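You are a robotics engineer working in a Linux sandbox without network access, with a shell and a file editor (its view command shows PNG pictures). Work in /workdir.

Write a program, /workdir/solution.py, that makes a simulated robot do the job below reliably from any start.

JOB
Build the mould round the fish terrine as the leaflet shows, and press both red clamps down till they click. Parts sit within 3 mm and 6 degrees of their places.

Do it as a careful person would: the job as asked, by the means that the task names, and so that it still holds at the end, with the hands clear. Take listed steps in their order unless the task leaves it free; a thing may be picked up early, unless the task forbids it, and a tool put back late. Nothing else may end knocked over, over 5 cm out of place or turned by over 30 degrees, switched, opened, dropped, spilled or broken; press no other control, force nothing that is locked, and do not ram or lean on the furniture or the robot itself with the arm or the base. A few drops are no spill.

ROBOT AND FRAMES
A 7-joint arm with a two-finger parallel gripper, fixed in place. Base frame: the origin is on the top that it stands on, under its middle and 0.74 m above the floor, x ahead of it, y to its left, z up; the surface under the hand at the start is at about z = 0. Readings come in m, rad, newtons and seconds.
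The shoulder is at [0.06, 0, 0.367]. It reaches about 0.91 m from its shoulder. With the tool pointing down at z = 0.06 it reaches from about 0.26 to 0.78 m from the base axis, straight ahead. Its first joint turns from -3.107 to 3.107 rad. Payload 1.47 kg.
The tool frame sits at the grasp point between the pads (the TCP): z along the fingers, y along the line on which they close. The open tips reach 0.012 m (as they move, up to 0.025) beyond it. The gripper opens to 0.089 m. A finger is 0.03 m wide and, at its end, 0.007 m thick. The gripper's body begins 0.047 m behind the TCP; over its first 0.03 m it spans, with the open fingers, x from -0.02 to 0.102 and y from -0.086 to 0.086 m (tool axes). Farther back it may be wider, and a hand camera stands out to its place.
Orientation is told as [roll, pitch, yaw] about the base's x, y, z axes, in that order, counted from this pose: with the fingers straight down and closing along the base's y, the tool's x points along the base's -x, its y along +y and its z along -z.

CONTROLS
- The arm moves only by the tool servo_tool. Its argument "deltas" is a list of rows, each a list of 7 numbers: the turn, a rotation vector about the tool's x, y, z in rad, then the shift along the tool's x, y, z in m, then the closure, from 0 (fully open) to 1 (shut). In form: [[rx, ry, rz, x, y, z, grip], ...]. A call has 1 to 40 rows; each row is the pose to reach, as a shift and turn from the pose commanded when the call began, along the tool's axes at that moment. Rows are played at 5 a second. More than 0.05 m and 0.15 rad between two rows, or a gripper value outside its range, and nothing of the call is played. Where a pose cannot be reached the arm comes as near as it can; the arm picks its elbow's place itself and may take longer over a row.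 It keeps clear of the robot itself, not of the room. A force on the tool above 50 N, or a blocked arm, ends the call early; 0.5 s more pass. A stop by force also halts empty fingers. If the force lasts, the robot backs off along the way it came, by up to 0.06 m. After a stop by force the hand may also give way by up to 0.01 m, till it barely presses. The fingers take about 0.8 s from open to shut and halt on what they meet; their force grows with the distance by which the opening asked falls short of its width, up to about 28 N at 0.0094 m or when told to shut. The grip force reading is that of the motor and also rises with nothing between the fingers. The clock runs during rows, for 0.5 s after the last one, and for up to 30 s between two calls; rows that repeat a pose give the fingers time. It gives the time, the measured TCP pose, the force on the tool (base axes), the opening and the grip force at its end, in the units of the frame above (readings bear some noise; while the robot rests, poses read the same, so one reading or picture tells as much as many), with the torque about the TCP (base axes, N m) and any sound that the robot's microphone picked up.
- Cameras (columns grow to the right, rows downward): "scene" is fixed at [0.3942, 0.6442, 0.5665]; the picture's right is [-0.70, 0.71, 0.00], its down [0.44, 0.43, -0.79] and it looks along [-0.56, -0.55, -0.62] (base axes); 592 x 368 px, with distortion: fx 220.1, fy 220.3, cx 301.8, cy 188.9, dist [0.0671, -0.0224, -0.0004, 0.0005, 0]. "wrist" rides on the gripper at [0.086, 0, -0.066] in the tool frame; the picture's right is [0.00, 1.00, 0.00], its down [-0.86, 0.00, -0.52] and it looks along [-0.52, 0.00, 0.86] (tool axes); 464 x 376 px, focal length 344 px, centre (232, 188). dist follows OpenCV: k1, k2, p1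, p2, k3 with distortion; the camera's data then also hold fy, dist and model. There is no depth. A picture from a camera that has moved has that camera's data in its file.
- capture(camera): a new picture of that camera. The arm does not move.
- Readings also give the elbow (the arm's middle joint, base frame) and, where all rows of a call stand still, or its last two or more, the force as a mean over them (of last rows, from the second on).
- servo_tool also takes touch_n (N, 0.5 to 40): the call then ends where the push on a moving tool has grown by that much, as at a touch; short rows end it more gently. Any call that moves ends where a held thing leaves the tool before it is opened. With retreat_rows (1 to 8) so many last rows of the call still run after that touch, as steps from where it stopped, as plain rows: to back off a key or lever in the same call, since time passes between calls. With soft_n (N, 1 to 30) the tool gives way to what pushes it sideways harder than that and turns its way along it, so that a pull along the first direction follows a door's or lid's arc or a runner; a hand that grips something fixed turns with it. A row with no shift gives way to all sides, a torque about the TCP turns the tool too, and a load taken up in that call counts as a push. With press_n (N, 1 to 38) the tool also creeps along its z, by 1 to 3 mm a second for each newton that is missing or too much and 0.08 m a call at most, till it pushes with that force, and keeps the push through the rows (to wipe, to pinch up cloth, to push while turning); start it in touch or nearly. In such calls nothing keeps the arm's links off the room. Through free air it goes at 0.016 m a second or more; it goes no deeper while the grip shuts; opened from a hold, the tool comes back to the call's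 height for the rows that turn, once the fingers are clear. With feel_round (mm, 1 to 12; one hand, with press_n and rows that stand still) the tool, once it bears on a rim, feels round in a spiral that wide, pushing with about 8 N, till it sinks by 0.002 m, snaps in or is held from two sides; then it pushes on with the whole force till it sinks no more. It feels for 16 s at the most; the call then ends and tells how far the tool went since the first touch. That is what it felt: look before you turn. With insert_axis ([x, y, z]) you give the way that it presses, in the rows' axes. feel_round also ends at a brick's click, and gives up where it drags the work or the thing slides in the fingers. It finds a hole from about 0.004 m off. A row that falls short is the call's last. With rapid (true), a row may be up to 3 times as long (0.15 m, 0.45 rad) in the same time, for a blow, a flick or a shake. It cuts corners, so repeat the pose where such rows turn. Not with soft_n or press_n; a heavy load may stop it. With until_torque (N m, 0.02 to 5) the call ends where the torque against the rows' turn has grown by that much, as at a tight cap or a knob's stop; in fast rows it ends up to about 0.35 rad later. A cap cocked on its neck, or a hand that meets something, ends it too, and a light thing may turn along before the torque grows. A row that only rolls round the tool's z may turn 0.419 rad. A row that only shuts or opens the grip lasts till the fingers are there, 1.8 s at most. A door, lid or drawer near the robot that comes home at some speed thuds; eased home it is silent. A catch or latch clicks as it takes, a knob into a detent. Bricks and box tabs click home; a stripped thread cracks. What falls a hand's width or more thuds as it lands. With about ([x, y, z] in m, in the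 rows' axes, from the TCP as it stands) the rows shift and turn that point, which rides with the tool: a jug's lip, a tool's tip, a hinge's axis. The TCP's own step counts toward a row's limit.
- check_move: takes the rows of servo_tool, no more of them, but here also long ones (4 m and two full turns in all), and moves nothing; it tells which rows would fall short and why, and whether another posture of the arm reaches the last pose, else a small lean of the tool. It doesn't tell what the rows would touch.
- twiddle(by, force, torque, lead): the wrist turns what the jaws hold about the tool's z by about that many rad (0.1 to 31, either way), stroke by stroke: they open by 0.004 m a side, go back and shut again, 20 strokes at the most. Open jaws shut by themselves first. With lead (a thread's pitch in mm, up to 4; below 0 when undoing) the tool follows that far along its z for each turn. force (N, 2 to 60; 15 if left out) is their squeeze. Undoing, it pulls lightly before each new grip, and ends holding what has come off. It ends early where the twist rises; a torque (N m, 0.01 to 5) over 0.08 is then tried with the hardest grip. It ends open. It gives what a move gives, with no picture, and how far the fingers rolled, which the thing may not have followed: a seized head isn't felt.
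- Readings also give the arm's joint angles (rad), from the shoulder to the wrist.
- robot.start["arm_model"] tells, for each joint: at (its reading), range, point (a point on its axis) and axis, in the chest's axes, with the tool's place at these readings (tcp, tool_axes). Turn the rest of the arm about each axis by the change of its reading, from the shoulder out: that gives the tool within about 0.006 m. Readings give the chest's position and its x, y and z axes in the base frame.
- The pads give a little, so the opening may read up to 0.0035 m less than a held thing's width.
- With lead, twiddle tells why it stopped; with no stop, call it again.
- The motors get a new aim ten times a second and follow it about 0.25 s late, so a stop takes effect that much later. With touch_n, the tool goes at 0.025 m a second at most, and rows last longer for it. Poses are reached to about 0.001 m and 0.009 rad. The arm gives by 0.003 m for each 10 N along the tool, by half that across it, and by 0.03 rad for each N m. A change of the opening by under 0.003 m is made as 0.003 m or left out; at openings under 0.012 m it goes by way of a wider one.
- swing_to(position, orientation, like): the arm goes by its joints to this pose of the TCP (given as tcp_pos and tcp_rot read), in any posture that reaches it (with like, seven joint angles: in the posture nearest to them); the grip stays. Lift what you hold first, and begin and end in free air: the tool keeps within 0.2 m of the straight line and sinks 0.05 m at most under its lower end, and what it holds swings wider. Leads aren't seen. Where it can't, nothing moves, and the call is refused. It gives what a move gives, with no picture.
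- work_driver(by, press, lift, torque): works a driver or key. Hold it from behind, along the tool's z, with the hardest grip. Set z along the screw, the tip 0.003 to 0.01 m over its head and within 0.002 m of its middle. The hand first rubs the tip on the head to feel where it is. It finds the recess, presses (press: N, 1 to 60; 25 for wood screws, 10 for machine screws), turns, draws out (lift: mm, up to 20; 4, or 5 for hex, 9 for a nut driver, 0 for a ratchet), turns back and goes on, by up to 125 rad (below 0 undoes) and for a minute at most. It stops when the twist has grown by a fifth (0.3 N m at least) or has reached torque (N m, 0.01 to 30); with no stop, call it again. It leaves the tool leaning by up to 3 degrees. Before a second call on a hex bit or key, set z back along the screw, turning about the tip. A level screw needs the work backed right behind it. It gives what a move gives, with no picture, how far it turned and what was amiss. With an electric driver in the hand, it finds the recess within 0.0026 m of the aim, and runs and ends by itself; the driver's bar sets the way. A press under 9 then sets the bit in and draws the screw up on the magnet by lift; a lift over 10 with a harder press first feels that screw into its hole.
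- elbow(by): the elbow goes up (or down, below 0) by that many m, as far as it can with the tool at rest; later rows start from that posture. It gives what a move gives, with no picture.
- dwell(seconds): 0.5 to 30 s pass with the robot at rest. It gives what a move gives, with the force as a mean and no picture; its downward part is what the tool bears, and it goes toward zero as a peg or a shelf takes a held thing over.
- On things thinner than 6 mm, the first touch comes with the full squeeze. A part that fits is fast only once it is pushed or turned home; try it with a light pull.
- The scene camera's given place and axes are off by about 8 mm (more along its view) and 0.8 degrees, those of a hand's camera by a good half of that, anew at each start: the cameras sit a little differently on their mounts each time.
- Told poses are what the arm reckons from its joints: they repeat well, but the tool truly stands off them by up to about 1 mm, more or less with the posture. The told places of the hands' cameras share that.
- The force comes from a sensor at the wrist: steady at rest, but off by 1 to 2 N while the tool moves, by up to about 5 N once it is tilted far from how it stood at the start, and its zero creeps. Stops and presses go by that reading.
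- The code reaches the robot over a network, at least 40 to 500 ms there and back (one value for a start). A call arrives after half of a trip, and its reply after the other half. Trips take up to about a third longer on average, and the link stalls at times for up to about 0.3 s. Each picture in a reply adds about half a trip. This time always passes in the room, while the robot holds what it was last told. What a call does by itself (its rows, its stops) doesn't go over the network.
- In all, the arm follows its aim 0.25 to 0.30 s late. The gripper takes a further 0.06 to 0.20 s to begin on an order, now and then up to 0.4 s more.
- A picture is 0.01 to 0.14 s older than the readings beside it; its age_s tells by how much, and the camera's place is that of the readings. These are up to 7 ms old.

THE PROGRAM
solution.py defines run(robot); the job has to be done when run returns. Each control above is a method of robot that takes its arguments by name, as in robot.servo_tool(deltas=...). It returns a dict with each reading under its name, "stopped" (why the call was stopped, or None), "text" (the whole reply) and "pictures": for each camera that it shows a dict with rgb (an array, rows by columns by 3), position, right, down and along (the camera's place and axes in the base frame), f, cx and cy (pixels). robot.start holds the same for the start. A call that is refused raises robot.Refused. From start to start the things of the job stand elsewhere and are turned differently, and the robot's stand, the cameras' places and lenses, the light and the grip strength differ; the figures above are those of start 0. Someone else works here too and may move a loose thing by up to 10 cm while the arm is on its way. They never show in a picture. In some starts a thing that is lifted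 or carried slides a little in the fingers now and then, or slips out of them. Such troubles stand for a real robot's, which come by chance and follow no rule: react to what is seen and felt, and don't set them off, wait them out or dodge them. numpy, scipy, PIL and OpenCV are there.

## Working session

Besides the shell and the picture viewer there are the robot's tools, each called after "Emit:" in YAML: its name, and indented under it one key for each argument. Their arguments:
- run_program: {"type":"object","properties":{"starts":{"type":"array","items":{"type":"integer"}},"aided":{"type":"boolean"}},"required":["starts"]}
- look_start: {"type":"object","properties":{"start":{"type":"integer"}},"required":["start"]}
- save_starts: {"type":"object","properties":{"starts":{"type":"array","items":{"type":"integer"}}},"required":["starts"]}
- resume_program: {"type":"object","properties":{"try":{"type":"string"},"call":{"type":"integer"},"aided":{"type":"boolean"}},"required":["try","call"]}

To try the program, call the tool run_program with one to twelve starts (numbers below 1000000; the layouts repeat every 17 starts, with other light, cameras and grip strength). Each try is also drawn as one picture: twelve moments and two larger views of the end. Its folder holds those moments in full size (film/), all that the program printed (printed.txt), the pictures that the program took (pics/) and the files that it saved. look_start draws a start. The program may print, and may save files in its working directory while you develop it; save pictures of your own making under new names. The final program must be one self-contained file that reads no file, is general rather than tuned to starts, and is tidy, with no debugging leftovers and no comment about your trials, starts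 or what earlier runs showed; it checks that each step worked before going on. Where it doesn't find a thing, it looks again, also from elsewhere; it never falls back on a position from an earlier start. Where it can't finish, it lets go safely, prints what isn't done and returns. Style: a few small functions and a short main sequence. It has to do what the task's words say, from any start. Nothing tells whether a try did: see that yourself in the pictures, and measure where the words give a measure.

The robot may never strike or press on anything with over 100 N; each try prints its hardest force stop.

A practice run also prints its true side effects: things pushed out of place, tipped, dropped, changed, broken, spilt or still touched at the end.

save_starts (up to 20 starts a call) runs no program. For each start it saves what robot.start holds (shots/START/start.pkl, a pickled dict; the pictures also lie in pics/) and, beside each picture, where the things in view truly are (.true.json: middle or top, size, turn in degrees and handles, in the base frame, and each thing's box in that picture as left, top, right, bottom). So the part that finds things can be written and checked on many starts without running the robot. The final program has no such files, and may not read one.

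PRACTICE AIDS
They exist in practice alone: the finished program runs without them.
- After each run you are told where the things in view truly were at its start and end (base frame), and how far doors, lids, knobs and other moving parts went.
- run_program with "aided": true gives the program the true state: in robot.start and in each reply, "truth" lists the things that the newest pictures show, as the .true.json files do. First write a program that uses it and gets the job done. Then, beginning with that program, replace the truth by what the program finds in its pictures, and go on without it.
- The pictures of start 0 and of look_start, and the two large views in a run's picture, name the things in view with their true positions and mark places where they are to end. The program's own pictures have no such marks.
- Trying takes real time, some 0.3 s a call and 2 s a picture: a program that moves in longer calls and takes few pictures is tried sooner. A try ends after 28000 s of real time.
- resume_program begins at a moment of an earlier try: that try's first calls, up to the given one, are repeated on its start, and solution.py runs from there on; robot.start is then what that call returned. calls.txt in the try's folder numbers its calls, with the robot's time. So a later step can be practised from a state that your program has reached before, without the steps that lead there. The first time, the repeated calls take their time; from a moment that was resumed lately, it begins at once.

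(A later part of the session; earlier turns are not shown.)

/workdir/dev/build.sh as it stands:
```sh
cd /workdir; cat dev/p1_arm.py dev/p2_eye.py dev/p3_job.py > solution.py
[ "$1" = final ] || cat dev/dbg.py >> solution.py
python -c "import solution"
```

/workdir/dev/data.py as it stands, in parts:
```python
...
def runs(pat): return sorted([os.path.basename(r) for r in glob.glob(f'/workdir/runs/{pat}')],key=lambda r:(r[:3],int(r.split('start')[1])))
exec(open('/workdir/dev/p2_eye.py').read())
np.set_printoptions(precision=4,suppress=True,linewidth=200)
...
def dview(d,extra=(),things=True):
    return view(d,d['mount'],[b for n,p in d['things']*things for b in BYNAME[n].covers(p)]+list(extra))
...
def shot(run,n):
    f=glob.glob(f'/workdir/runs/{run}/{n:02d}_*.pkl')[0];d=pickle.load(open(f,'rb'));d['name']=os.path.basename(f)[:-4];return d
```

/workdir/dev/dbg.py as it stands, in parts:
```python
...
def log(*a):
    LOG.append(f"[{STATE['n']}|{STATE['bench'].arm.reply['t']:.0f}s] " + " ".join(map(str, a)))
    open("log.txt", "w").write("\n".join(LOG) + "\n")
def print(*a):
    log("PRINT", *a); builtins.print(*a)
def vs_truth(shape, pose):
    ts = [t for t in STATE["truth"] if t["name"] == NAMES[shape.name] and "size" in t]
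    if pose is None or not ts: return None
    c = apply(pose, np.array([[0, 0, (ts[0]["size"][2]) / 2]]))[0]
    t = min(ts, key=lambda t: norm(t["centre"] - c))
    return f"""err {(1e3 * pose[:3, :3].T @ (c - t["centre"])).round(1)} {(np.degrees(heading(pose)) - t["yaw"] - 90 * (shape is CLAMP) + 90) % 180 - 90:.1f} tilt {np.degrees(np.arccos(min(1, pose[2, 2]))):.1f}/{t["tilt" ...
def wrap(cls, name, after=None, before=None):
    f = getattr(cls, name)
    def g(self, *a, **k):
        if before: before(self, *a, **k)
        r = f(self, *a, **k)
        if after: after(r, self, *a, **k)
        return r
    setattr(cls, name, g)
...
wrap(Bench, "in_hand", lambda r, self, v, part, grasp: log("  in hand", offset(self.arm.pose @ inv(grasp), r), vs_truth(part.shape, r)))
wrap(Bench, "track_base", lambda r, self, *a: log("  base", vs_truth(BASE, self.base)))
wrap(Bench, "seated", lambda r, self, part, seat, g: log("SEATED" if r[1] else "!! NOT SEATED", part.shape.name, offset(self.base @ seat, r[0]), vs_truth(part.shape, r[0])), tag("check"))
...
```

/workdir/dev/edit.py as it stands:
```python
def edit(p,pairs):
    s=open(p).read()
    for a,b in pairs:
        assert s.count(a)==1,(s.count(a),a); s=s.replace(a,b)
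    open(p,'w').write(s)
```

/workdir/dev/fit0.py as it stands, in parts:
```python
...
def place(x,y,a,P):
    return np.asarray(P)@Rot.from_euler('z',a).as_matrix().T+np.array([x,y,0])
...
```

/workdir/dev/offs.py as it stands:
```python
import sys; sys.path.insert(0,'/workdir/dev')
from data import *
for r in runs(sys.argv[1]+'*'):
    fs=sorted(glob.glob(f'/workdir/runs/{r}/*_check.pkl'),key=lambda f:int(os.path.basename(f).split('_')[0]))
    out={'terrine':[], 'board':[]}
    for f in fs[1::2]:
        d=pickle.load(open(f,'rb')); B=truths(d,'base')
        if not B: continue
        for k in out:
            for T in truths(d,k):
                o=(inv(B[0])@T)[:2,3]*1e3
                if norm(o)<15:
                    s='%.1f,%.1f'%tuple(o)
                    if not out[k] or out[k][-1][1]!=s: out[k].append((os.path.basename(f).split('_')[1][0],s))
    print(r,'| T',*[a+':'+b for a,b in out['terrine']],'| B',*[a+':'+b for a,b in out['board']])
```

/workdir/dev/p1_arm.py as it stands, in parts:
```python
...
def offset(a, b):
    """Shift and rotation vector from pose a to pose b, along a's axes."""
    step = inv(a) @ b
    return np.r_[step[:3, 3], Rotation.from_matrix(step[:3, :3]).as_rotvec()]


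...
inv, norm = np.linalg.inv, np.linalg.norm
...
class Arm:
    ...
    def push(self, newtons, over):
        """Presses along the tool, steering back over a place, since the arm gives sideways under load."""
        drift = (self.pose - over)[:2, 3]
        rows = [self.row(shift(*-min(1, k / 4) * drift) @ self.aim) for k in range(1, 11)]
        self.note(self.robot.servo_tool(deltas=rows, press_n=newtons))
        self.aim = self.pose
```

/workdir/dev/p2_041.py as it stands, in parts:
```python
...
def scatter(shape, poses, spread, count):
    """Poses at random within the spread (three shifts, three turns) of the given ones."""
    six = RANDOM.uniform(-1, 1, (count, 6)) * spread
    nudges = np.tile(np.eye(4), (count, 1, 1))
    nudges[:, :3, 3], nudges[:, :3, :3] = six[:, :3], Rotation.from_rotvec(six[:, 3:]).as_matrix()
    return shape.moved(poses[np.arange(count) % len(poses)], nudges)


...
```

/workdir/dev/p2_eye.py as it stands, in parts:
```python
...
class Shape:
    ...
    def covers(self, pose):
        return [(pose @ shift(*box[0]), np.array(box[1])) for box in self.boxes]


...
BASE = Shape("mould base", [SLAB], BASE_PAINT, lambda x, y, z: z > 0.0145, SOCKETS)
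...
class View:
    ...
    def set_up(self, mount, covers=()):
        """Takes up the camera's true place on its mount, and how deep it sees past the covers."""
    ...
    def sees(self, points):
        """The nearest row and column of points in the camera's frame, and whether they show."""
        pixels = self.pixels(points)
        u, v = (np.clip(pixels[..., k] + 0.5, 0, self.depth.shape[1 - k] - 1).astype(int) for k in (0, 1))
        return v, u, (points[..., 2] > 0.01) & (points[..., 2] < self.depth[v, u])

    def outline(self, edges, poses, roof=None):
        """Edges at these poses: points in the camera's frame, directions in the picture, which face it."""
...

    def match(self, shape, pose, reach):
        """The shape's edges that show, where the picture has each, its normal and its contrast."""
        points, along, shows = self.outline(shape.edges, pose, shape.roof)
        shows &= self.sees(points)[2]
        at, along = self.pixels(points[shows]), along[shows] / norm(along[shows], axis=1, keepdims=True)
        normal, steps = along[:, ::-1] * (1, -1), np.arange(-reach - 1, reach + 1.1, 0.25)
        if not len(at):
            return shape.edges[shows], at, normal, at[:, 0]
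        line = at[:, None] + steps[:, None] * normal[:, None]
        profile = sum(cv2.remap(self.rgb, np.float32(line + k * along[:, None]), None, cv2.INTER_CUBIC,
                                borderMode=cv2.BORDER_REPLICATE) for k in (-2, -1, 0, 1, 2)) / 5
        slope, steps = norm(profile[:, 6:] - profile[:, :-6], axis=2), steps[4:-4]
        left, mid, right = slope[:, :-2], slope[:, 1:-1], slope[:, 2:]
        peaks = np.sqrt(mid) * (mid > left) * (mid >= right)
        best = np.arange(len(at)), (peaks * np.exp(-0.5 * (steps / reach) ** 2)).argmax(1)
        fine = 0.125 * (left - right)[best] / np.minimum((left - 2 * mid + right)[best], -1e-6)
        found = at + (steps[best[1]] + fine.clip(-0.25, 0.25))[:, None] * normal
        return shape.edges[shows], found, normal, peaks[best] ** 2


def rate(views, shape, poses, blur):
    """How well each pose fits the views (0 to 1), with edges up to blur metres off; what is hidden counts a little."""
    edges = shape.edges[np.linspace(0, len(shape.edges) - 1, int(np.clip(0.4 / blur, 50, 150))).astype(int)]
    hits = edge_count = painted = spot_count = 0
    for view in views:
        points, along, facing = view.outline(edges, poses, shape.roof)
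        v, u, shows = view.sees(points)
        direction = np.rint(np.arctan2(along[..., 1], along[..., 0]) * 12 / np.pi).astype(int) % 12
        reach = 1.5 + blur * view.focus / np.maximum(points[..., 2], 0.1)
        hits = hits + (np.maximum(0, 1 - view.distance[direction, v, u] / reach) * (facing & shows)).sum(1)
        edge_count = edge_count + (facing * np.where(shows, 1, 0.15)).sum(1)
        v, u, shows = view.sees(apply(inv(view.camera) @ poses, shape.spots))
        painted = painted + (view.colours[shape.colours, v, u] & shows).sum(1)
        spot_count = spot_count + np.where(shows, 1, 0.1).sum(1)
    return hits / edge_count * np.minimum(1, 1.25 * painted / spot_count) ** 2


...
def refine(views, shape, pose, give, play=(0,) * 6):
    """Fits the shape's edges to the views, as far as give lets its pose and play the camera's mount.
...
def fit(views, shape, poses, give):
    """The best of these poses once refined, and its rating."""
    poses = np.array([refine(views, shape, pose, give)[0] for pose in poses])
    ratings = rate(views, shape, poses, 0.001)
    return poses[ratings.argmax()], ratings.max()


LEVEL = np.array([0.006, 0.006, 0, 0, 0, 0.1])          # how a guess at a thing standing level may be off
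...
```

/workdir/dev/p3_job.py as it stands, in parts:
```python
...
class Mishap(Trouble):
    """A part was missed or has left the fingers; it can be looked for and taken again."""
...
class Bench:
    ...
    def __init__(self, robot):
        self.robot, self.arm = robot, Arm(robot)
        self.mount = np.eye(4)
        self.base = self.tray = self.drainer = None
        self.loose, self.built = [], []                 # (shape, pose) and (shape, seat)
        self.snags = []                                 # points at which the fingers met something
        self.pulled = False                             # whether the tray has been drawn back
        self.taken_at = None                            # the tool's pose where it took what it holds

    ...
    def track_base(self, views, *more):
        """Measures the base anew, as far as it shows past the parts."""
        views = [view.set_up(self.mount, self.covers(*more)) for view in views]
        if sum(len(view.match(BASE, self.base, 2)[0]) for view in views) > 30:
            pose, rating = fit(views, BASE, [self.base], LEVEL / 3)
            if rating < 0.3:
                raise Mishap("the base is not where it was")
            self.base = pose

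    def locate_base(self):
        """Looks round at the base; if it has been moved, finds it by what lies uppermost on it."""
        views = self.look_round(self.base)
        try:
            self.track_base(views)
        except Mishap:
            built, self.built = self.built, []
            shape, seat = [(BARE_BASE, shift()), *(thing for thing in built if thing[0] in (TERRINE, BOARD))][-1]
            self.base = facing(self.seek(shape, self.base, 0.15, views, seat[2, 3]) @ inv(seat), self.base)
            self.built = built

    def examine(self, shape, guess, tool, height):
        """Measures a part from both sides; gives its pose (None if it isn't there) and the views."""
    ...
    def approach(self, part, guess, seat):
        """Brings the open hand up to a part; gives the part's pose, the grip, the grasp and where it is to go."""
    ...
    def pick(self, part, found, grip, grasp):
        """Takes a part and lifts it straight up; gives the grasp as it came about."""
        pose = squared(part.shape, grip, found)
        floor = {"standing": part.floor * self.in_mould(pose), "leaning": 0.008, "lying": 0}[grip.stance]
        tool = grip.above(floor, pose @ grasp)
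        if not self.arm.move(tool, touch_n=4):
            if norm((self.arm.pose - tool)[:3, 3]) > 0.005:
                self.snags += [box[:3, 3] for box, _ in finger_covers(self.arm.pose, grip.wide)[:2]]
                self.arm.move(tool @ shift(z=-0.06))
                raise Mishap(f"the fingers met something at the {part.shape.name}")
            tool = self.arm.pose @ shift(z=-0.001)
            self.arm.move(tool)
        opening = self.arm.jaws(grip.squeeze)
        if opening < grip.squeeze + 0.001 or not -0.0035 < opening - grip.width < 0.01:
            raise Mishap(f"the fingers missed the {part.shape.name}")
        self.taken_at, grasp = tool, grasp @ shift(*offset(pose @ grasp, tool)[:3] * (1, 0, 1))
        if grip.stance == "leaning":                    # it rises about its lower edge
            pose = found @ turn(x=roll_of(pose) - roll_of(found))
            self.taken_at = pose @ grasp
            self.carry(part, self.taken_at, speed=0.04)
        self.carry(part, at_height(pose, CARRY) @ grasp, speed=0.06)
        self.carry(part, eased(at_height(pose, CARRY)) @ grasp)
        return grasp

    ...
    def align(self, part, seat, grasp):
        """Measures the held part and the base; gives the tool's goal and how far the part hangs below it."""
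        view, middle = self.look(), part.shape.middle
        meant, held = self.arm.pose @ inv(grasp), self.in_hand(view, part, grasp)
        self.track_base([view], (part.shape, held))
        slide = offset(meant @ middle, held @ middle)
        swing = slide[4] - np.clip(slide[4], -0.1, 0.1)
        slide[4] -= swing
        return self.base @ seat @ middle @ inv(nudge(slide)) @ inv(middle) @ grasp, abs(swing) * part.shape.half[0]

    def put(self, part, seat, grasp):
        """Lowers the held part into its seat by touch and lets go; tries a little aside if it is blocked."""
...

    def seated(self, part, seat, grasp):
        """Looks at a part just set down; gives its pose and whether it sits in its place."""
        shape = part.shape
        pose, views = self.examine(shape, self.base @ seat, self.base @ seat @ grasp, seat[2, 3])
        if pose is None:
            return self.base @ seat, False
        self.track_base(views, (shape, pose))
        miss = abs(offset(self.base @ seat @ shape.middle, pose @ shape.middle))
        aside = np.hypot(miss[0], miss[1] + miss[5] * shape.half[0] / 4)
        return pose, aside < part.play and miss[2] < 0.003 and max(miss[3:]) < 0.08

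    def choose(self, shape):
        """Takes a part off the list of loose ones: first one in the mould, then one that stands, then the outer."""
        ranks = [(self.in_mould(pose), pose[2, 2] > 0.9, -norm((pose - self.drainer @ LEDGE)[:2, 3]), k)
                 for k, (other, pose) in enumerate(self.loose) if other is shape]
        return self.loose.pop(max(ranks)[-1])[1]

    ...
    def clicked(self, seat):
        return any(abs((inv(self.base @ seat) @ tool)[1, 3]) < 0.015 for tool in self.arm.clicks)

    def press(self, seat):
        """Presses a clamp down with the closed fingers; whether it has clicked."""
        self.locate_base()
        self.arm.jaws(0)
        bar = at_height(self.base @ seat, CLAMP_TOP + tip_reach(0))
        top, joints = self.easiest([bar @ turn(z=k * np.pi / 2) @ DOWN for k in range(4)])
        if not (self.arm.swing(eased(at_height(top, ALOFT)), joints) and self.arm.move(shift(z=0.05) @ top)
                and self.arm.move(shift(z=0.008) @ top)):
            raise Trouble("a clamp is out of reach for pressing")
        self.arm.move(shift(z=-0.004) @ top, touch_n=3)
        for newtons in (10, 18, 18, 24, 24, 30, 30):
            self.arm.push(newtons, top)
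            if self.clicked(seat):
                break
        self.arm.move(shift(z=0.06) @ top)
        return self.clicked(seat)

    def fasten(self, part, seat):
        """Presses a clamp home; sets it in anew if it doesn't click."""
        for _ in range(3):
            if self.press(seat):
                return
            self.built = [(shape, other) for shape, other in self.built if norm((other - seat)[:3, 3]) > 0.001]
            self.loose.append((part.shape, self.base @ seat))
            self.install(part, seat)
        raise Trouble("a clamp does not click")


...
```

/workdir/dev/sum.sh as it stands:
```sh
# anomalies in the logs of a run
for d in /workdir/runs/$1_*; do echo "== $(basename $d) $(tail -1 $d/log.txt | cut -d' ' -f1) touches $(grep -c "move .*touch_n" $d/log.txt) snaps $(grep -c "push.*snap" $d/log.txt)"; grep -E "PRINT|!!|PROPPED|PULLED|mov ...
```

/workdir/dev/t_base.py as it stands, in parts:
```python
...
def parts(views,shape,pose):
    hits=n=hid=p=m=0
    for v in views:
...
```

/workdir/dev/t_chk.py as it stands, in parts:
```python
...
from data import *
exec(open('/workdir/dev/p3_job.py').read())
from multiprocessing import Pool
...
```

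```bash
cd /workdir; PYTHONPATH=dev python - <<'EOF'
from edit import edit
edit('dev/p2_eye.py',[
('''    def match(self, shape, pose, reach):
''','''    def confirms(self, edges, poses, roof=None, blur=0.001):
        """For each pose: how many of the edges the picture has within blur metres, how many show, how many face it."""
        points, along, facing = self.outline(edges, poses, roof)
        v, u, shows = self.sees(points)
        direction = np.rint(np.arctan2(along[..., 1], along[..., 0]) * 12 / np.pi).astype(int) % 12
        reach = 1.5 + blur * self.focus / np.maximum(points[..., 2], 0.1)
        hits = np.maximum(0, 1 - self.distance[direction, v, u] / reach)
        return np.array([hits * (facing & shows), facing & shows, facing]).sum(-1)

    def match(self, shape, pose, reach):
'''),
('''    hits = edge_count = painted = spot_count = 0
    for view in views:
        points, along, facing = view.outline(edges, poses, shape.roof)
        v, u, shows = view.sees(points)
        direction = np.rint(np.arctan2(along[..., 1], along[..., 0]) * 12 / np.pi).astype(int) % 12
        reach = 1.5 + blur * view.focus / np.maximum(points[..., 2], 0.1)
        hits = hits + (np.maximum(0, 1 - view.distance[direction, v, u] / reach) * (facing & shows)).sum(1)
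        edge_count = edge_count + (facing * np.where(shows, 1, 0.15)).sum(1)
        v, u''','''    hits, shown, facing = sum(view.confirms(edges, poses, shape.roof, blur) for view in views)
    painted = spot_count = 0
    for view in views:
        v, u'''),
('''    return hits / edge_count * np''','''    return hits / (0.85 * shown + 0.15 * facing) * np'''),
])
edit('dev/p3_job.py',[
('''        """Measures the base anew, as far as it shows past the parts."""
        views = [view.set_up(self.mount, self.covers(*more)) for view in views]
        if sum(len(view.match(BASE, self.base, 2)[0]) for view in views) > 30:
            pose, rating = fit(views, BASE, [self.base], LEVEL / 3)
            if rating < 0.3:
                raise Mishap("the base is not where it was")
            self.base = pose
''','''        """Measures the base anew, as far as it shows past the parts; False if it should show and doesn't."""
        views = [view.set_up(self.mount, self.covers(*more)) for view in views]
        pose = refine(views, BASE, self.base, LEVEL / 3)[0]
        hits, shown, _ = sum(view.confirms(BASE.edges, pose) for view in views)
        if shown > 30 and hits > 0.45 * shown:
            self.base = pose
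        return shown <= 30 or self.base is pose

    def watch_base(self, views, *more):
        """Tracks the base while a part is set in; breaks off if it has gone, unless that has proved wrong before."""
        if not self.track_base(views, *more) and self.doubts < 2:
            self.doubts += 1
            raise Mishap("the base is not where it was")
'''),
('''        try:
            self.track_base(views)
        except Mishap:
            built''','''        if not self.track_base(views):
            built'''),
('''            self.built = built

''','''            self.built, self.doubts = built, 0
            self.track_base(views)

'''),
('''        self.track_base([view], (part.shape, held))''','''        self.watch_base([view], (part.shape, held))'''),
('''        self.pulled = False      ''','''        self.doubts = 0                                 # how often the base seemed moved and was not
        self.pulled = False      '''),
('''    def seated(self, part, seat, grasp):
        """Looks at a part just set down; gives its pose and whether it sits in its place."""
        shape = part.shape
        pose, views = self.examine(shape, self.base @ seat, self.base @ seat @ grasp, seat[2, 3])
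        if pose is None:
            return self.base @ seat, False
        self.track_base(views, (shape, pose))
        miss = abs(offset(self.base @ seat @ shape.middle, pose @ shape.middle))
        aside = np.hypot(miss[0], miss[1] + miss[5] * shape.half[0] / 4)
        return pose, aside < part.play and miss[2] < 0.003 and max(miss[3:]) < 0.08
''','''    def sits(self, part, seat, pose):
        """Whether a part at this pose is in its place."""
        shape = part.shape
        miss = abs(offset(facing(self.base @ seat, pose) @ shape.middle, pose @ shape.middle))
        aside = np.hypot(miss[0], miss[1] + miss[5] * shape.half[0] / 4)
        return aside < part.play and miss[2] < 0.003 and max(miss[3:]) < 0.08

    def seated(self, part, seat, grasp):
        """Looks at a part just set down; gives its pose and whether it sits in its place."""
        pose, views = self.examine(part.shape, self.base @ seat, self.base @ seat @ grasp, seat[2, 3])
        if pose is None:
            return self.base @ seat, False
        self.watch_base(views, (part.shape, pose))
        return pose, self.sits(part, seat, pose)
'''),
('''        self.snags = []
        for attempt''','''        self.snags, self.doubts = [], 0
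        for attempt'''),
('''        self.taken_at, grasp = tool, grasp @''','''        self.arm.clicks = [click for click in self.arm.clicks if norm((click - tool)[:2, 3]) > 0.045]
        self.taken_at, grasp = tool, grasp @'''),
('''            self.arm.push(newtons, top)
            if self.clicked(seat):
''','''            self.arm.push(newtons, top)
            if newtons > 10 and self.clicked(seat):
'''),
])
EOF
grep -n "def advance" -A42 dev/p3_job.py
```

```text
495:    def advance(self, part, seat, may_drag):
496-        """Takes a loose part one stage on toward its seat; gives its pose if it isn't there yet."""
497-        pose, grip, grasp, goal = self.approach(part, self.choose(part.shape), seat)
498-        if grip.stance == "lying":
499-            if may_drag and self.crowding(grip.room(pose @ grasp)):
500-                return self.drag(part, pose, pose @ shift(x=-grip.tips[0, 3]) @ grasp)
501-            return self.park(part, goal, self.pick(part, pose, grip, grasp))
502-        seat, grasp = facing(seat, inv(self.base) @ goal), self.pick(part, pose, grip, grasp)
503-        self.put(part, seat, grasp)
504-        pose, sits = self.seated(part, seat, grasp)
505-        if not sits:
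506-            return pose
507-        self.built.append((part.shape, seat))
508-        return None
509-
510-    def install(self, part, seat):
511-        """Brings a loose part to its seat, anew after a slip or if it ends out of place."""
512-        self.snags, self.doubts = [], 0
513-        for attempt in range(14):
514-            try:
515-                pose = self.advance(part, seat, may_drag=attempt % 3 < 2)
516-            except Mishap as mishap:
517-                print(f"{mishap}; trying again")
518-                self.put_back()
519-                self.arm.jaws(min(FULL_OPENING, max(self.arm.reply["opening"] + 0.01, part.grip.wide)))
520-                near = self.arm.pose
521-                self.locate_base()
522-                pose = self.seek(part.shape, near, 0.2, fallen=True)
523-            if pose is None:
524-                return
525-            self.loose.append((part.shape, pose))
526-        raise Trouble(f"the {part.shape.name} does not come to sit in its place")
527-
528-    def clicked(self, seat):
529-        return any(abs((inv(self.base @ seat) @ tool)[1, 3]) < 0.015 for tool in self.arm.clicks)
530-
531-    def press(self, seat):
532-        """Presses a clamp down with the closed fingers; whether it has clicked."""
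533-        self.locate_base()
534-        self.arm.jaws(0)
535-        bar = at_height(self.base @ seat, CLAMP_TOP + tip_reach(0))
536-        top, joints = self.easiest([bar @ turn(z=k * np.pi / 2) @ DOWN for k in range(4)])
537-        if not (self.arm.swing(eased(at_height(top, ALOFT)), joints) and self.arm.move(shift(z=0.05) @ top)
```

```bash
cd /workdir; PYTHONPATH=dev python - <<'EOF'
from edit import edit
edit('dev/p3_job.py',[
('''        pose, grip, grasp, goal = self.approach(part, self.choose(part.shape), seat)
''','''        guess = self.choose(part.shape)
        pose, grip, grasp, goal = self.approach(part, guess, seat)
'''),
('''        seat, grasp = facing(seat, inv(self.base) @ goal), self.pick(part, pose, grip, grasp)
        self.put(part, seat, grasp)
        pose, sits = self.seated(part, seat, grasp)
        if not sits:
            return pose
''','''        seat = facing(seat, inv(self.base) @ goal)
        if not (self.sits(part, seat, guess) and self.sits(part, seat, pose)):
            grasp = self.pick(part, pose, grip, grasp)
            self.put(part, seat, grasp)
            pose, sits = self.seated(part, seat, grasp)
            if not sits:
                return pose
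'''),
('''        """Presses a clamp home; sets it in anew if it doesn't click."""''','''        """Presses a clamp home; if it doesn't click, sees that it stands in its sockets and presses again."""'''),
])
edit('dev/dbg.py',[('''wrap(Bench, "track_base", lambda r, self, *a: log("  base", vs_truth(BASE, self.base)))''','''wrap(Bench, "track_base", lambda r, self, *a: log("  base" if r else "!! BASE DOUBT", vs_truth(BASE, self.base)))''')])
EOF
sh dev/build.sh; awk 'length>120{print FILENAME": "FNR": "length}' dev/p[123]_{arm,eye,job}.py 2>/dev/null; cat > /tmp/t.py <<'EOF'
import sys; sys.path.insert(0,'/workdir/dev')
from data import *
new=rate
old={}; exec(open('/workdir/dev/p1_arm.py').read()+open('/workdir/dev/p2_041.py').read(),old)
d=shot('041_start51',40); v=dview(d); P=scatter(BASE,d['base'][None],LEVEL,5)
print(new([v],BASE,P,0.002), old['rate']([v],BASE,P,0.002), v.confirms(BASE.edges,d['base']))
v.depth[:]=0; print(refine([v],BASE,d['base'],LEVEL/3)[0]-d['base'])
EOF
python /tmp/t.py
```

```text
[0.064  0.1029 0.0977 0.1353 0.2482] [0.064  0.1029 0.0977 0.1353 0.2482] [  9.5947  13.     122.    ]
[[0. 0. 0. 0.]
 [0. 0. 0. 0.]
 [0. 0. 0. 0.]
 [0. 0. 0. 0.]]
```

Emit:
run_program:
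  starts: [66,70,75,76,77,78,79,80,81,82,83,84]
  aided: true

```text
start 66: the program ran to its end; ended at 1707 s after 878 calls; force stops 0; side effects: none; picture: runs/044_start66/film.png
truly, at the start (base frame, m): mould base middle [0.287, -0.016, 0.016], turned 126.0 degrees; long side plate middle [0.535, 0.087, 0.037], turned -136.0 degrees; end plate middle [0.528, 0.179, 0.037], turned -136.0 degrees; long side plate middle [0.585, 0.035, 0.037], turned -136.0 degrees; end plate middle [0.444, 0.098, 0.037], turned -136.0 degrees; fish terrine middle [0.13, -0.187, 0.029], turned -135.0 degrees; pressing board middle [0.184, -0.241, 0.022], turned -135.0 degrees; bridge clamp middle [0.227, -0.284, 0.051], turned -45.0 degrees; bridge clamp middle [0.264, -0.321, 0.051], turned -45.0 degrees; terrine mould leaflet middle [0.551, -0.251, 0.133], turned -134.0 degrees; terrine tray middle [0.192, -0.249, 0.009], turned -135.0 degrees; plate drainer middle [0.535, 0.087, 0.01], turned -136.0 degrees
truly, at the end (base frame, m): mould base middle [0.287, -0.016, 0.016], turned 126.0 degrees; long side plate middle [0.312, 0.002, 0.049], turned 126.0 degrees; end plate middle [0.237, 0.052, 0.049], turned -144.0 degrees; long side plate middle [0.262, -0.035, 0.049], turned 126.0 degrees; end plate middle [0.337, -0.084, 0.049], turned -144.0 degrees; pressing board middle [0.288, -0.016, 0.094], turned -54.0 degrees; bridge clamp middle [0.316, -0.056, 0.063], turned -54.0 degrees; bridge clamp middle [0.257, 0.024, 0.063], turned -54.0 degrees; terrine mould leaflet middle [0.551, -0.251, 0.133], turned -134.0 degrees; plate drainer middle [0.535, 0.087, 0.01], turned -136.0 degrees; terrine tray middle [0.192, -0.249, 0.009], turned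 -135.0 degrees
the base is not where it was; trying again
the base is not where it was; trying again
the base is not where it was; trying again
the base is not where it was; trying again
the clamp did not go in; trying again
the base is not where it was; trying again

start 70: the program ran to its end; ended at 877 s after 447 calls; force stops 0; side effects: none; picture: runs/044_start70/film.png
truly, at the start (base frame, m): mould base middle [0.433, -0.172, 0.016], turned 174.0 degrees; long side plate middle [0.69, -0.293, 0.037], turned 180.0 degrees; end plate middle [0.748, -0.221, 0.037], turned 180.0 degrees; long side plate middle [0.69, -0.365, 0.037], turned 180.0 degrees; end plate middle [0.632, -0.221, 0.037], turned 180.0 degrees; fish terrine middle [0.156, -0.221, 0.029], turned -179.0 degrees; pressing board middle [0.157, -0.297, 0.022], turned -179.0 degrees; bridge clamp middle [0.158, -0.358, 0.051], turned -89.0 degrees; bridge clamp middle [0.159, -0.41, 0.051], turned -89.0 degrees; terrine mould leaflet middle [0.477, -0.568, 0.133], turned 179.0 degrees; terrine tray middle [0.157, -0.309, 0.009], turned -179.0 degrees; plate drainer middle [0.69, -0.293, 0.01], turned 180.0 degrees
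truly, at the end (base frame, m): mould base middle [0.433, -0.172, 0.016], turned 174.0 degrees; long side plate middle [0.429, -0.203, 0.049], turned 174.0 degrees; end plate middle [0.349, -0.164, 0.049], turned -96.0 degrees; long side plate middle [0.436, -0.141, 0.049], turned 174.0 degrees; end plate middle [0.516, -0.181, 0.049], turned -96.0 degrees; fish terrine middle [0.433, -0.172, 0.051], turned 174.0 degrees; pressing board middle [0.434, -0.172, 0.094], turned 174.0 degrees; bridge clamp middle [0.483, -0.178, 0.063], turned -6.0 degrees; bridge clamp middle [0.383, -0.167, 0.063], turned -6.0 degrees; terrine tray middle [0.157, -0.309, 0.009], turned -179.0 degrees; plate drainer middle [0.69, -0.293, 0.01], turned 180.0 degrees
the end plate slipped out; trying again
the end plate slipped out; trying again

start 75: the program ran to its end; ended at 703 s after 340 calls; force stops 0; side effects: none; picture: runs/044_start75/film.png
truly, at the start (base frame, m): mould base middle [0.307, -0.319, 0.016], turned -82.0 degrees; long side plate middle [0.564, -0.294, 0.037], turned 176.0 degrees; end plate middle [0.627, -0.226, 0.037], turned 176.0 degrees; long side plate middle [0.559, -0.365, 0.037], turned 176.0 degrees; end plate middle [0.512, -0.217, 0.037], turned 176.0 degrees; fish terrine middle [0.05, -0.225, 0.029], turned 180.0 degrees; pressing board middle [0.05, -0.301, 0.022], turned 180.0 degrees; bridge clamp middle [0.05, -0.363, 0.051], turned -90.0 degrees; bridge clamp middle [0.05, -0.415, 0.051], turned -90.0 degrees; terrine mould leaflet middle [0.296, -0.574, 0.133], turned 179.0 degrees; plate drainer middle [0.564, -0.294, 0.01], turned 176.0 degrees; terrine tray middle [0.05, -0.313, 0.009], turned 180.0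 degrees
truly, at the end (base frame, m): mould base middle [0.307, -0.319, 0.016], turned -82.0 degrees; long side plate middle [0.337, -0.315, 0.049], turned 98.0 degrees; end plate middle [0.319, -0.403, 0.049], turned -172.0 degrees; long side plate middle [0.276, -0.324, 0.049], turned 98.0 degrees; end plate middle [0.295, -0.236, 0.049], turned -172.0 degrees; fish terrine middle [0.306, -0.32, 0.051], turned -82.0 degrees; pressing board middle [0.307, -0.32, 0.094], turned -82.0 degrees; bridge clamp middle [0.3, -0.269, 0.063], turned -82.0 degrees; bridge clamp middle [0.314, -0.368, 0.063], turned -82.0 degrees; terrine mould leaflet middle [0.296, -0.574, 0.133], turned 179.0 degrees; plate drainer middle [0.564, -0.294, 0.01], turned 176.0 degrees; terrine tray middle [0.05, -0.313, 0.009], turned 180.0 degrees

start 76: the program ran to its end; ended at 671 s after 340 calls; force stops 0; side effects: none; picture: runs/044_start76/film.png
truly, at the start (base frame, m): mould base middle [0.491, 0.042, 0.016], turned -132.0 degrees; long side plate middle [0.657, 0.241, 0.037], turned -137.0 degrees; end plate middle [0.65, 0.333, 0.037], turned -137.0 degrees; long side plate middle [0.706, 0.188, 0.037], turned -137.0 degrees; end plate middle [0.565, 0.254, 0.037], turned -137.0 degrees; fish terrine middle [0.23, -0.088, 0.029], turned -135.0 degrees; pressing board middle [0.284, -0.142, 0.022], turned -135.0 degrees; bridge clamp middle [0.327, -0.186, 0.051], turned -45.0 degrees; bridge clamp middle [0.364, -0.222, 0.051], turned -45.0 degrees; terrine mould leaflet middle [0.672, -0.133, 0.133], turned -136.0 degrees; terrine tray middle [0.292, -0.151, 0.009], turned -135.0 degrees; plate drainer middle [0.657, 0.241, 0.01], turned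 -137.0 degrees
truly, at the end (base frame, m): mould base middle [0.491, 0.042, 0.016], turned -132.0 degrees; long side plate middle [0.514, 0.021, 0.049], turned -132.0 degrees; end plate middle [0.435, -0.022, 0.049], turned 139.0 degrees; long side plate middle [0.467, 0.062, 0.049], turned -132.0 degrees; end plate middle [0.547, 0.104, 0.049], turned 139.0 degrees; fish terrine middle [0.491, 0.04, 0.051], turned -132.0 degrees; pressing board middle [0.491, 0.041, 0.094], turned -132.0 degrees; bridge clamp middle [0.524, 0.079, 0.063], turned 48.0 degrees; bridge clamp middle [0.458, 0.004, 0.063], turned 48.0 degrees; terrine mould leaflet middle [0.672, -0.133, 0.133], turned -136.0 degrees; terrine tray middle [0.292, -0.151, 0.009], turned -135.0 degrees; plate drainer middle [0.657, 0.241, 0.01], turned -137.0 degrees

start 77: the program ran to its end; ended at 925 s after 424 calls; force stops 0; side effects: none; picture: runs/044_start77/film.png
truly, at the start (base frame, m): mould base middle [0.217, 0.41, 0.016], turned -172.0 degrees; long side plate middle [0.321, 0.667, 0.037], turned -92.0 degrees; end plate middle [0.251, 0.728, 0.037], turned -92.0 degrees; long side plate middle [0.393, 0.665, 0.037], turned -92.0 degrees; end plate middle [0.246, 0.612, 0.037], turned -92.0 degrees; fish terrine middle [0.22, 0.172, 0.029], turned -90.0 degrees; pressing board middle [0.296, 0.172, 0.022], turned -90.0 degrees; bridge clamp middle [0.358, 0.172, 0.051], turned 0.0 degrees; bridge clamp middle [0.41, 0.172, 0.051], turned 0.0 degrees; terrine tray middle [0.308, 0.172, 0.009], turned -90.0 degrees
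truly, at the end (base frame, m): mould base middle [0.217, 0.41, 0.016], turned -172.0 degrees; long side plate middle [0.221, 0.379, 0.049], turned -172.0 degrees; end plate middle [0.134, 0.398, 0.049], turned -82.0 degrees; long side plate middle [0.213, 0.44, 0.049], turned 8.0 degrees; end plate middle [0.301, 0.421, 0.049], turned -82.0 degrees; fish terrine middle [0.217, 0.411, 0.051], turned 8.0 degrees; pressing board middle [0.217, 0.41, 0.094], turned -172.0 degrees; bridge clamp middle [0.167, 0.403, 0.063], turned 8.0 degrees; bridge clamp middle [0.266, 0.417, 0.063], turned 8.0 degrees; terrine tray middle [0.308, 0.172, 0.009], turned -90.0 degrees; plate drainer middle [0.321, 0.667, 0.01], turned -92.0 degrees
the clamp slipped out; trying again
the clamp slipped out; trying again

start 78: the program ran to its end; ended at 674 s after 340 calls; force stops 0; side effects: none; picture: runs/044_start78/film.png
truly, at the start (base frame, m): mould base middle [0.447, 0.158, 0.016], turned -43.0 degrees; long side plate middle [0.696, 0.254, 0.037], turned -130.0 degrees; end plate middle [0.678, 0.345, 0.037], turned -130.0 degrees; long side plate middle [0.751, 0.207, 0.037], turned -130.0 degrees; end plate middle [0.603, 0.256, 0.037], turned -130.0 degrees; fish terrine middle [0.259, -0.057, 0.029], turned -133.0 degrees; pressing board middle [0.314, -0.109, 0.022], turned -133.0 degrees; bridge clamp middle [0.359, -0.151, 0.051], turned -43.0 degrees; bridge clamp middle [0.397, -0.187, 0.051], turned -43.0 degrees
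truly, at the end (base frame, m): mould base middle [0.447, 0.158, 0.016], turned -43.0 degrees; long side plate middle [0.469, 0.181, 0.049], turned -43.0 degrees; end plate middle [0.509, 0.101, 0.049], turned -134.0 degrees; long side plate middle [0.427, 0.136, 0.049], turned -43.0 degrees; end plate middle [0.387, 0.216, 0.049], turned -133.0 degrees; pressing board middle [0.448, 0.158, 0.094], turned -43.0 degrees; bridge clamp middle [0.484, 0.124, 0.063], turned -43.0 degrees; bridge clamp middle [0.411, 0.193, 0.063], turned -43.0 degrees; terrine mould leaflet middle [0.687, -0.109, 0.133], turned -135.0 degrees; plate drainer middle [0.695, 0.254, 0.01], turned -130.0 degrees; terrine tray middle [0.323, -0.117, 0.009], turned -133.0 degrees

start 79: the program ran to its end; ended at 814 s after 391 calls; force stops 0; side effects: none; picture: runs/044_start79/film.png
truly, at the start (base frame, m): mould base middle [0.47, -0.311, 0.016], turned 98.0 degrees; long side plate middle [0.694, -0.342, 0.037], turned 179.0 degrees; end plate middle [0.752, -0.271, 0.038], turned 179.0 degrees; long side plate middle [0.693, -0.414, 0.037], turned 179.0 degrees; end plate middle [0.637, -0.269, 0.037], turned 179.0 degrees; fish terrine middle [0.139, -0.224, 0.029], turned -176.0 degrees; pressing board middle [0.144, -0.3, 0.022], turned -176.0 degrees; bridge clamp middle [0.148, -0.362, 0.051], turned -86.0 degrees; bridge clamp middle [0.152, -0.414, 0.051], turned -86.0 degrees; terrine tray middle [0.145, -0.312, 0.009], turned -176.0 degrees; terrine mould leaflet middle [0.517, -0.577, 0.133], turned 180.0 degrees
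truly, at the end (base frame, m): mould base middle [0.47, -0.311, 0.016], turned 98.0 degrees; long side plate middle [0.5, -0.306, 0.049], turned 98.0 degrees; end plate middle [0.458, -0.228, 0.049], turned -172.0 degrees; long side plate middle [0.439, -0.315, 0.049], turned -82.0 degrees; end plate middle [0.482, -0.394, 0.049], turned -172.0 degrees; fish terrine middle [0.47, -0.311, 0.051], turned -82.0 degrees; pressing board middle [0.47, -0.311, 0.094], turned -82.0 degrees; bridge clamp middle [0.477, -0.36, 0.063], turned -82.0 degrees; bridge clamp middle [0.463, -0.261, 0.063], turned -82.0 degrees; terrine mould leaflet middle [0.517, -0.577, 0.133], turned 180.0 degrees; plate drainer middle [0.694, -0.341, 0.01], turned 179.0 degrees; terrine tray middle [0.145, -0.312, 0.009], turned -176.0 degrees

start 80: the program ran to its end; ended at 775 s after 380 calls; force stops 0; side effects: none; picture: runs/044_start80/film.png
truly, at the start (base frame, m): mould base middle [0.367, -0.309, 0.016], turned 95.0 degrees; long side plate middle [0.667, -0.292, 0.037], turned -174.0 degrees; end plate middle [0.718, -0.215, 0.037], turned -174.0 degrees; long side plate middle [0.674, -0.364, 0.037], turned -174.0 degrees; end plate middle [0.603, -0.226, 0.037], turned -174.0 degrees; fish terrine middle [0.15, -0.225, 0.029], turned 180.0 degrees; pressing board middle [0.15, -0.301, 0.022], turned 180.0 degrees; bridge clamp middle [0.15, -0.363, 0.051], turned -90.0 degrees; bridge clamp middle [0.15, -0.414, 0.051], turned -90.0 degrees; terrine tray middle [0.15, -0.313, 0.009], turned -180.0 degrees
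truly, at the end (base frame, m): mould base middle [0.367, -0.309, 0.016], turned 95.0 degrees; long side plate middle [0.398, -0.307, 0.049], turned 95.0 degrees; end plate middle [0.373, -0.394, 0.049], turned -175.0 degrees; long side plate middle [0.336, -0.312, 0.049], turned 95.0 degrees; end plate middle [0.36, -0.225, 0.049], turned -175.0 degrees; pressing board middle [0.367, -0.31, 0.094], turned -85.0 degrees; bridge clamp middle [0.363, -0.259, 0.063], turned -85.0 degrees; bridge clamp middle [0.371, -0.359, 0.063], turned -85.0 degrees; terrine mould leaflet middle [0.536, -0.583, 0.133], turned 179.0 degrees; terrine tray middle [0.15, -0.313, 0.009], turned 180.0 degrees; plate drainer middle [0.667, -0.292, 0.01], turned -174.0 degrees
the long plate slipped out; trying again

start 81: the program ran to its end; ended at 878 s after 396 calls; force stops 0; side effects: none; picture: runs/044_start81/film.png
truly, at the start (base frame, m): mould base middle [0.374, 0.042, 0.016], turned 127.0 degrees; long side plate middle [0.592, 0.162, 0.037], turned -136.0 degrees; end plate middle [0.583, 0.254, 0.037], turned -136.0 degrees; long side plate middle [0.642, 0.111, 0.037], turned -136.0 degrees; end plate middle [0.5, 0.173, 0.037], turned -136.0 degrees; fish terrine middle [0.17, -0.142, 0.029], turned -139.0 degrees; pressing board middle [0.22, -0.199, 0.022], turned -139.0 degrees; bridge clamp middle [0.26, -0.246, 0.051], turned -49.0 degrees; bridge clamp middle [0.295, -0.285, 0.051], turned -49.0 degrees; plate drainer middle [0.592, 0.162, 0.01], turned -136.0 degrees
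truly, at the end (base frame, m): mould base middle [0.374, 0.042, 0.016], turned 127.0 degrees; long side plate middle [0.398, 0.061, 0.049], turned -53.0 degrees; end plate middle [0.424, -0.025, 0.049], turned -143.0 degrees; long side plate middle [0.349, 0.023, 0.049], turned -53.0 degrees; end plate middle [0.323, 0.109, 0.049], turned -143.0 degrees; pressing board middle [0.374, 0.042, 0.094], turned -53.0 degrees; bridge clamp middle [0.344, 0.082, 0.063], turned -53.0 degrees; bridge clamp middle [0.404, 0.002, 0.063], turned -53.0 degrees; terrine mould leaflet middle [0.593, -0.239, 0.133], turned -135.0 degrees; plate drainer middle [0.592, 0.162, 0.01], turned -136.0 degrees; terrine tray middle [0.254, -0.239, 0.009], turned -139.0 degrees

start 82: the program ran to its end; ended at 701 s after 341 calls; force stops 0; side effects: none; picture: runs/044_start82/film.png
truly, at the start (base frame, m): mould base middle [0.512, 0.058, 0.016], turned 159.0 degrees; long side plate middle [0.707, 0.261, 0.037], turned -129.0 degrees; end plate middle [0.688, 0.351, 0.037], turned -129.0 degrees; long side plate middle [0.763, 0.215, 0.037], turned -129.0 degrees; end plate middle [0.615, 0.261, 0.037], turned -129.0 degrees; fish terrine middle [0.265, -0.053, 0.029], turned -135.0 degrees; pressing board middle [0.319, -0.107, 0.022], turned -135.0 degrees; bridge clamp middle [0.362, -0.15, 0.051], turned -45.0 degrees; bridge clamp middle [0.399, -0.187, 0.051], turned -45.0 degrees; plate drainer middle [0.707, 0.261, 0.01], turned -129.0 degrees
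truly, at the end (base frame, m): mould base middle [0.512, 0.058, 0.016], turned 159.0 degrees; long side plate middle [0.524, 0.087, 0.049], turned 159.0 degrees; end plate middle [0.592, 0.028, 0.049], turned -111.0 degrees; long side plate middle [0.502, 0.029, 0.049], turned 159.0 degrees; end plate middle [0.434, 0.087, 0.049], turned -111.0 degrees; fish terrine middle [0.513, 0.058, 0.051], turned 159.0 degrees; pressing board middle [0.513, 0.057, 0.094], turned -20.0 degrees; bridge clamp middle [0.559, 0.041, 0.063], turned -21.0 degrees; bridge clamp middle [0.466, 0.076, 0.063], turned -21.0 degrees; terrine mould leaflet middle [0.687, -0.121, 0.133], turned -134.0 degrees; plate drainer middle [0.707, 0.261, 0.01], turned -129.0 degrees; terrine tray middle [0.327, -0.115, 0.009], turned -135.0 degrees

start 83: the program ran to its end; ended at 843 s after 365 calls; force stops 0; side effects: none; picture: runs/044_start83/film.png
truly, at the start (base frame, m): mould base middle [0.287, -0.016, 0.016], turned 126.0 degrees; long side plate middle [0.535, 0.087, 0.037], turned -136.0 degrees; end plate middle [0.528, 0.179, 0.037], turned -136.0 degrees; long side plate middle [0.585, 0.035, 0.037], turned -136.0 degrees; end plate middle [0.444, 0.098, 0.037], turned -136.0 degrees; fish terrine middle [0.13, -0.187, 0.029], turned -135.0 degrees; pressing board middle [0.184, -0.241, 0.022], turned -135.0 degrees; bridge clamp middle [0.227, -0.284, 0.051], turned -45.0 degrees; bridge clamp middle [0.264, -0.321, 0.051], turned -45.0 degrees; terrine mould leaflet middle [0.551, -0.251, 0.133], turned -134.0 degrees; terrine tray middle [0.192, -0.249, 0.009], turned -135.0 degrees
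truly, at the end (base frame, m): mould base middle [0.287, -0.016, 0.016], turned 126.0 degrees; long side plate middle [0.312, 0.003, 0.049], turned 126.0 degrees; end plate middle [0.337, -0.084, 0.049], turned -144.0 degrees; long side plate middle [0.262, -0.034, 0.049], turned 126.0 degrees; end plate middle [0.237, 0.051, 0.049], turned -144.0 degrees; pressing board middle [0.287, -0.016, 0.094], turned -54.0 degrees; bridge clamp middle [0.257, 0.025, 0.064], turned -54.0 degrees; bridge clamp middle [0.316, -0.057, 0.064], turned -54.0 degrees; terrine mould leaflet middle [0.551, -0.251, 0.133], turned -134.0 degrees; plate drainer middle [0.535, 0.087, 0.01], turned -136.0 degrees
the long plate slipped out; trying again
Stopped: a clamp is out of reach for pressing. Not done: fasten clamp, fasten clamp

start 84: the program ran to its end; ended at 936 s after 407 calls; force stops 0; side effects: none; picture: runs/044_start84/film.png
truly, at the start (base frame, m): mould base middle [0.277, 0.414, 0.016], turned -17.0 degrees; long side plate middle [0.329, 0.671, 0.037], turned -97.0 degrees; end plate middle [0.265, 0.737, 0.037], turned -97.0 degrees; long side plate middle [0.401, 0.661, 0.037], turned -97.0 degrees; end plate middle [0.25, 0.622, 0.037], turned -97.0 degrees; fish terrine middle [0.225, 0.15, 0.029], turned -90.0 degrees; pressing board middle [0.301, 0.15, 0.022], turned -90.0 degrees; bridge clamp middle [0.363, 0.15, 0.051], turned 0.0 degrees; bridge clamp middle [0.415, 0.15, 0.051], turned 0.0 degrees; terrine tray middle [0.313, 0.15, 0.009], turned -90.0 degrees; terrine mould leaflet middle [0.574, 0.374, 0.133], turned -90.0 degrees
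truly, at the end (base frame, m): mould base middle [0.277, 0.414, 0.016], turned -17.0 degrees; long side plate middle [0.286, 0.444, 0.049], turned -17.0 degrees; end plate middle [0.358, 0.39, 0.049], turned -107.0 degrees; long side plate middle [0.268, 0.384, 0.049], turned -17.0 degrees; end plate middle [0.197, 0.439, 0.049], turned -107.0 degrees; pressing board middle [0.278, 0.414, 0.094], turned 163.0 degrees; bridge clamp middle [0.325, 0.4, 0.063], turned -17.0 degrees; bridge clamp middle [0.229, 0.428, 0.063], turned -17.0 degrees; terrine mould leaflet middle [0.574, 0.374, 0.133], turned -90.0 degrees; terrine tray middle [0.313, 0.15, 0.009], turned -90.0 degrees; plate drainer middle [0.328, 0.671, 0.01], turned -97.0 degrees
the clamp slipped out; trying again
```

```bash
cd /workdir; sh dev/sum.sh 044 130 | grep -v "move False"; python dev/offs.py 044; for d in runs/044_*; do echo "$(basename $d): $(grep " push" $d/log.txt | awk '{printf "%s:%s ", $3,$5}')"; done
```

```text
== 044_start66 [240|1703s] touches 52 snaps 2
[27|160s] !! BASE DOUBT err [-0.1 -0.  -0. ] 0.7 tilt 0.0/0
[27|160s] PRINT the base is not where it was; trying again
[43|273s] !! BASE DOUBT err [-0.1 -0.7 -0. ] 0.7 tilt 0.0/0
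[43|273s] PRINT the base is not where it was; trying again
[59|388s] !! BASE DOUBT err [-0.1 -0.7 -0. ] 0.6 tilt 0.0/0
[60|392s] !! BASE DOUBT err [-0.1 -0.7 -0. ] 0.6 tilt 0.0/0
[62|407s] !! NOT SEATED terrine [-0.0017 -0.0034  0.      0.      0.     -0.0043] err [2.9 1.1 0. ] 0.3 tilt 0.0/0
[69|468s] !! NOT SEATED terrine [0.0034 0.0007 0.     0.     0.     0.0001] err [0.5 0.3 0. ] 0.6 tilt 0.0/0
[76|525s] !! NOT SEATED terrine [ 0.0005 -0.002  -0.      0.      0.      0.0086] err [0.7 0.4 0. ] 1.1 tilt 0.0/0
[83|582s] !! NOT SEATED terrine [ 0.0004 -0.0015  0.      0.      0.      0.0126] err [ 0.8 -0.6  0. ] 0.3 tilt 0.0/0
[90|639s] !! NOT SEATED terrine [ 0.0009 -0.002  -0.      0.      0.      0.013 ] err [ 0.4 -0.5  0. ] 0.3 tilt 0.0/0
[129|985s] !! BASE DOUBT err [0.1 0.8 0. ] 0.7 tilt 0.0/0
[129|985s] PRINT the base is not where it was; trying again
[145|1092s] !! BASE DOUBT err [-0.2 -0.7  0. ] 0.7 tilt 0.0/0
[145|1092s] PRINT the base is not where it was; trying again
[161|1198s] !! BASE DOUBT err [-0.1 -0.7  0. ] 0.7 tilt 0.0/0
[162|1201s] !! BASE DOUBT err [-0.1 -0.7  0. ] 0.7 tilt 0.0/0
[163|1206s] !! BASE DOUBT err [-0.1 -0.7  0. ] 0.7 tilt 0.0/0
[164|1210s] !! BASE DOUBT err [-0.1 -0.7  0. ] 0.7 tilt 0.0/0
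[165|1215s] !! BASE DOUBT err [-0.1 -0.7  0. ] 0.7 tilt 0.0/0
[166|1219s] !! BASE DOUBT err [-0.1 -0.7  0. ] 0.7 tilt 0.0/0
[168|1235s] !! BASE DOUBT err [-0.1 -0.7  0. ] 0.7 tilt 0.0/0
[168|1235s] !! NOT SEATED pressing board [ 0.0032 -0.0013  0.      0.      0.     -0.0052] err [ 4.3 -0.4  0. ] -0.6 tilt 0.0/0
[185|1366s] PRINT the clamp did not go in; trying again
[206|1497s] !! BASE DOUBT err [-0.2 -0.7  0. ] 0.7 tilt 0.0/0
[206|1497s] PRINT the base is not where it was; trying again
== 044_start70 [133|875s] touches 20 snaps 2
[59|364s] PRINT the end plate slipped out; trying again
[81|518s] PRINT the end plate slipped out; trying again
== 044_start75 [91|701s] touches 18 snaps 2
== 044_start76 [91|669s] touches 18 snaps 2
== 044_start77 [121|922s] touches 20 snaps 2
[68|573s] PRINT the clamp slipped out; trying again
[83|660s] PRINT the clamp slipped out; trying again
== 044_start78 [91|672s] touches 18 snaps 2
== 044_start79 [103|812s] touches 25 snaps 2
[44|323s] !! NOT SEATED long plate [-0.0008  0.0034  0.      0.      0.      0.0012] err [0.6 2.4 0. ] 0.1 tilt 0.0/4
== 044_start80 [106|772s] touches 19 snaps 2
[40|274s] PRINT the long plate slipped out; trying again
== 044_start81 [109|875s] touches 19 snaps 2
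[41|241s] PULLED [ 0.029  -0.0331]
== 044_start82 [91|699s] touches 18 snaps 2
== 044_start83 [103|842s] touches 20 snaps 0
[40|313s] PRINT the long plate slipped out; trying again
[103|842s]   !! swing failed [0.3578 0.0367 0.3   ]
[103|842s] PRINT Stopped: a clamp is out of reach for pressing. Not done: fasten clamp, fasten clamp
== 044_start84 [111|933s] touches 19 snaps 2
[80|730s] PRINT the clamp slipped out; trying again
044_start66 | T t:-1.8,-2.4 t:2.8,0.4 t:-0.4,-2.2 t:-0.6,-0.8 t:0.2,-1.4 t:-0.6,-0.8 | B b:-1.2,-1.6 b:-0.6,-0.8
044_start70 | T t:-0.0,-0.0 | B b:-1.0,-0.1
044_start75 | T t:0.9,-1.1 | B b:1.0,-0.1
044_start76 | T t:1.5,1.3 | B b:0.7,0.7
044_start77 | T t:-0.1,-1.0 l:-0.0,0.0 b:-0.1,-1.0 | B b:-0.0,0.0
044_start78 | T t:-1.4,1.5 | B b:0.7,0.7
044_start79 | T t:0.0,0.0 l:0.1,1.0 b:0.0,0.0 | B b:0.0,0.0
044_start80 | T t:-0.9,1.1 | B b:-1.0,0.1
044_start81 | T t:0.8,-0.6 | B b:-0.0,0.0
044_start82 | T t:-0.9,-0.4 | B b:-1.3,0.6
044_start83 | T t:1.4,0.2 | B b:0.0,-0.0
044_start84 | T t:-1.2,0.7 | B b:1.0,0.3
044_start66: 10:None 18:snap 10:None 18:snap 
044_start70: 10:None 18:snap 10:None 18:snap 
044_start75: 10:None 18:snap 10:None 18:snap 
044_start76: 10:None 18:snap 10:None 18:snap 
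044_start77: 10:None 18:snap 10:None 18:None 18:snap 
044_start78: 10:None 18:snap 10:None 18:snap 
044_start79: 10:None 18:snap 10:None 18:snap 
044_start80: 10:None 18:snap 10:None 18:snap 
044_start81: 10:None 18:snap 10:None 18:snap 
044_start82: 10:None 18:snap 10:None 18:snap 
044_start83: 
044_start84: 10:None 18:snap 10:None 18:snap 
```

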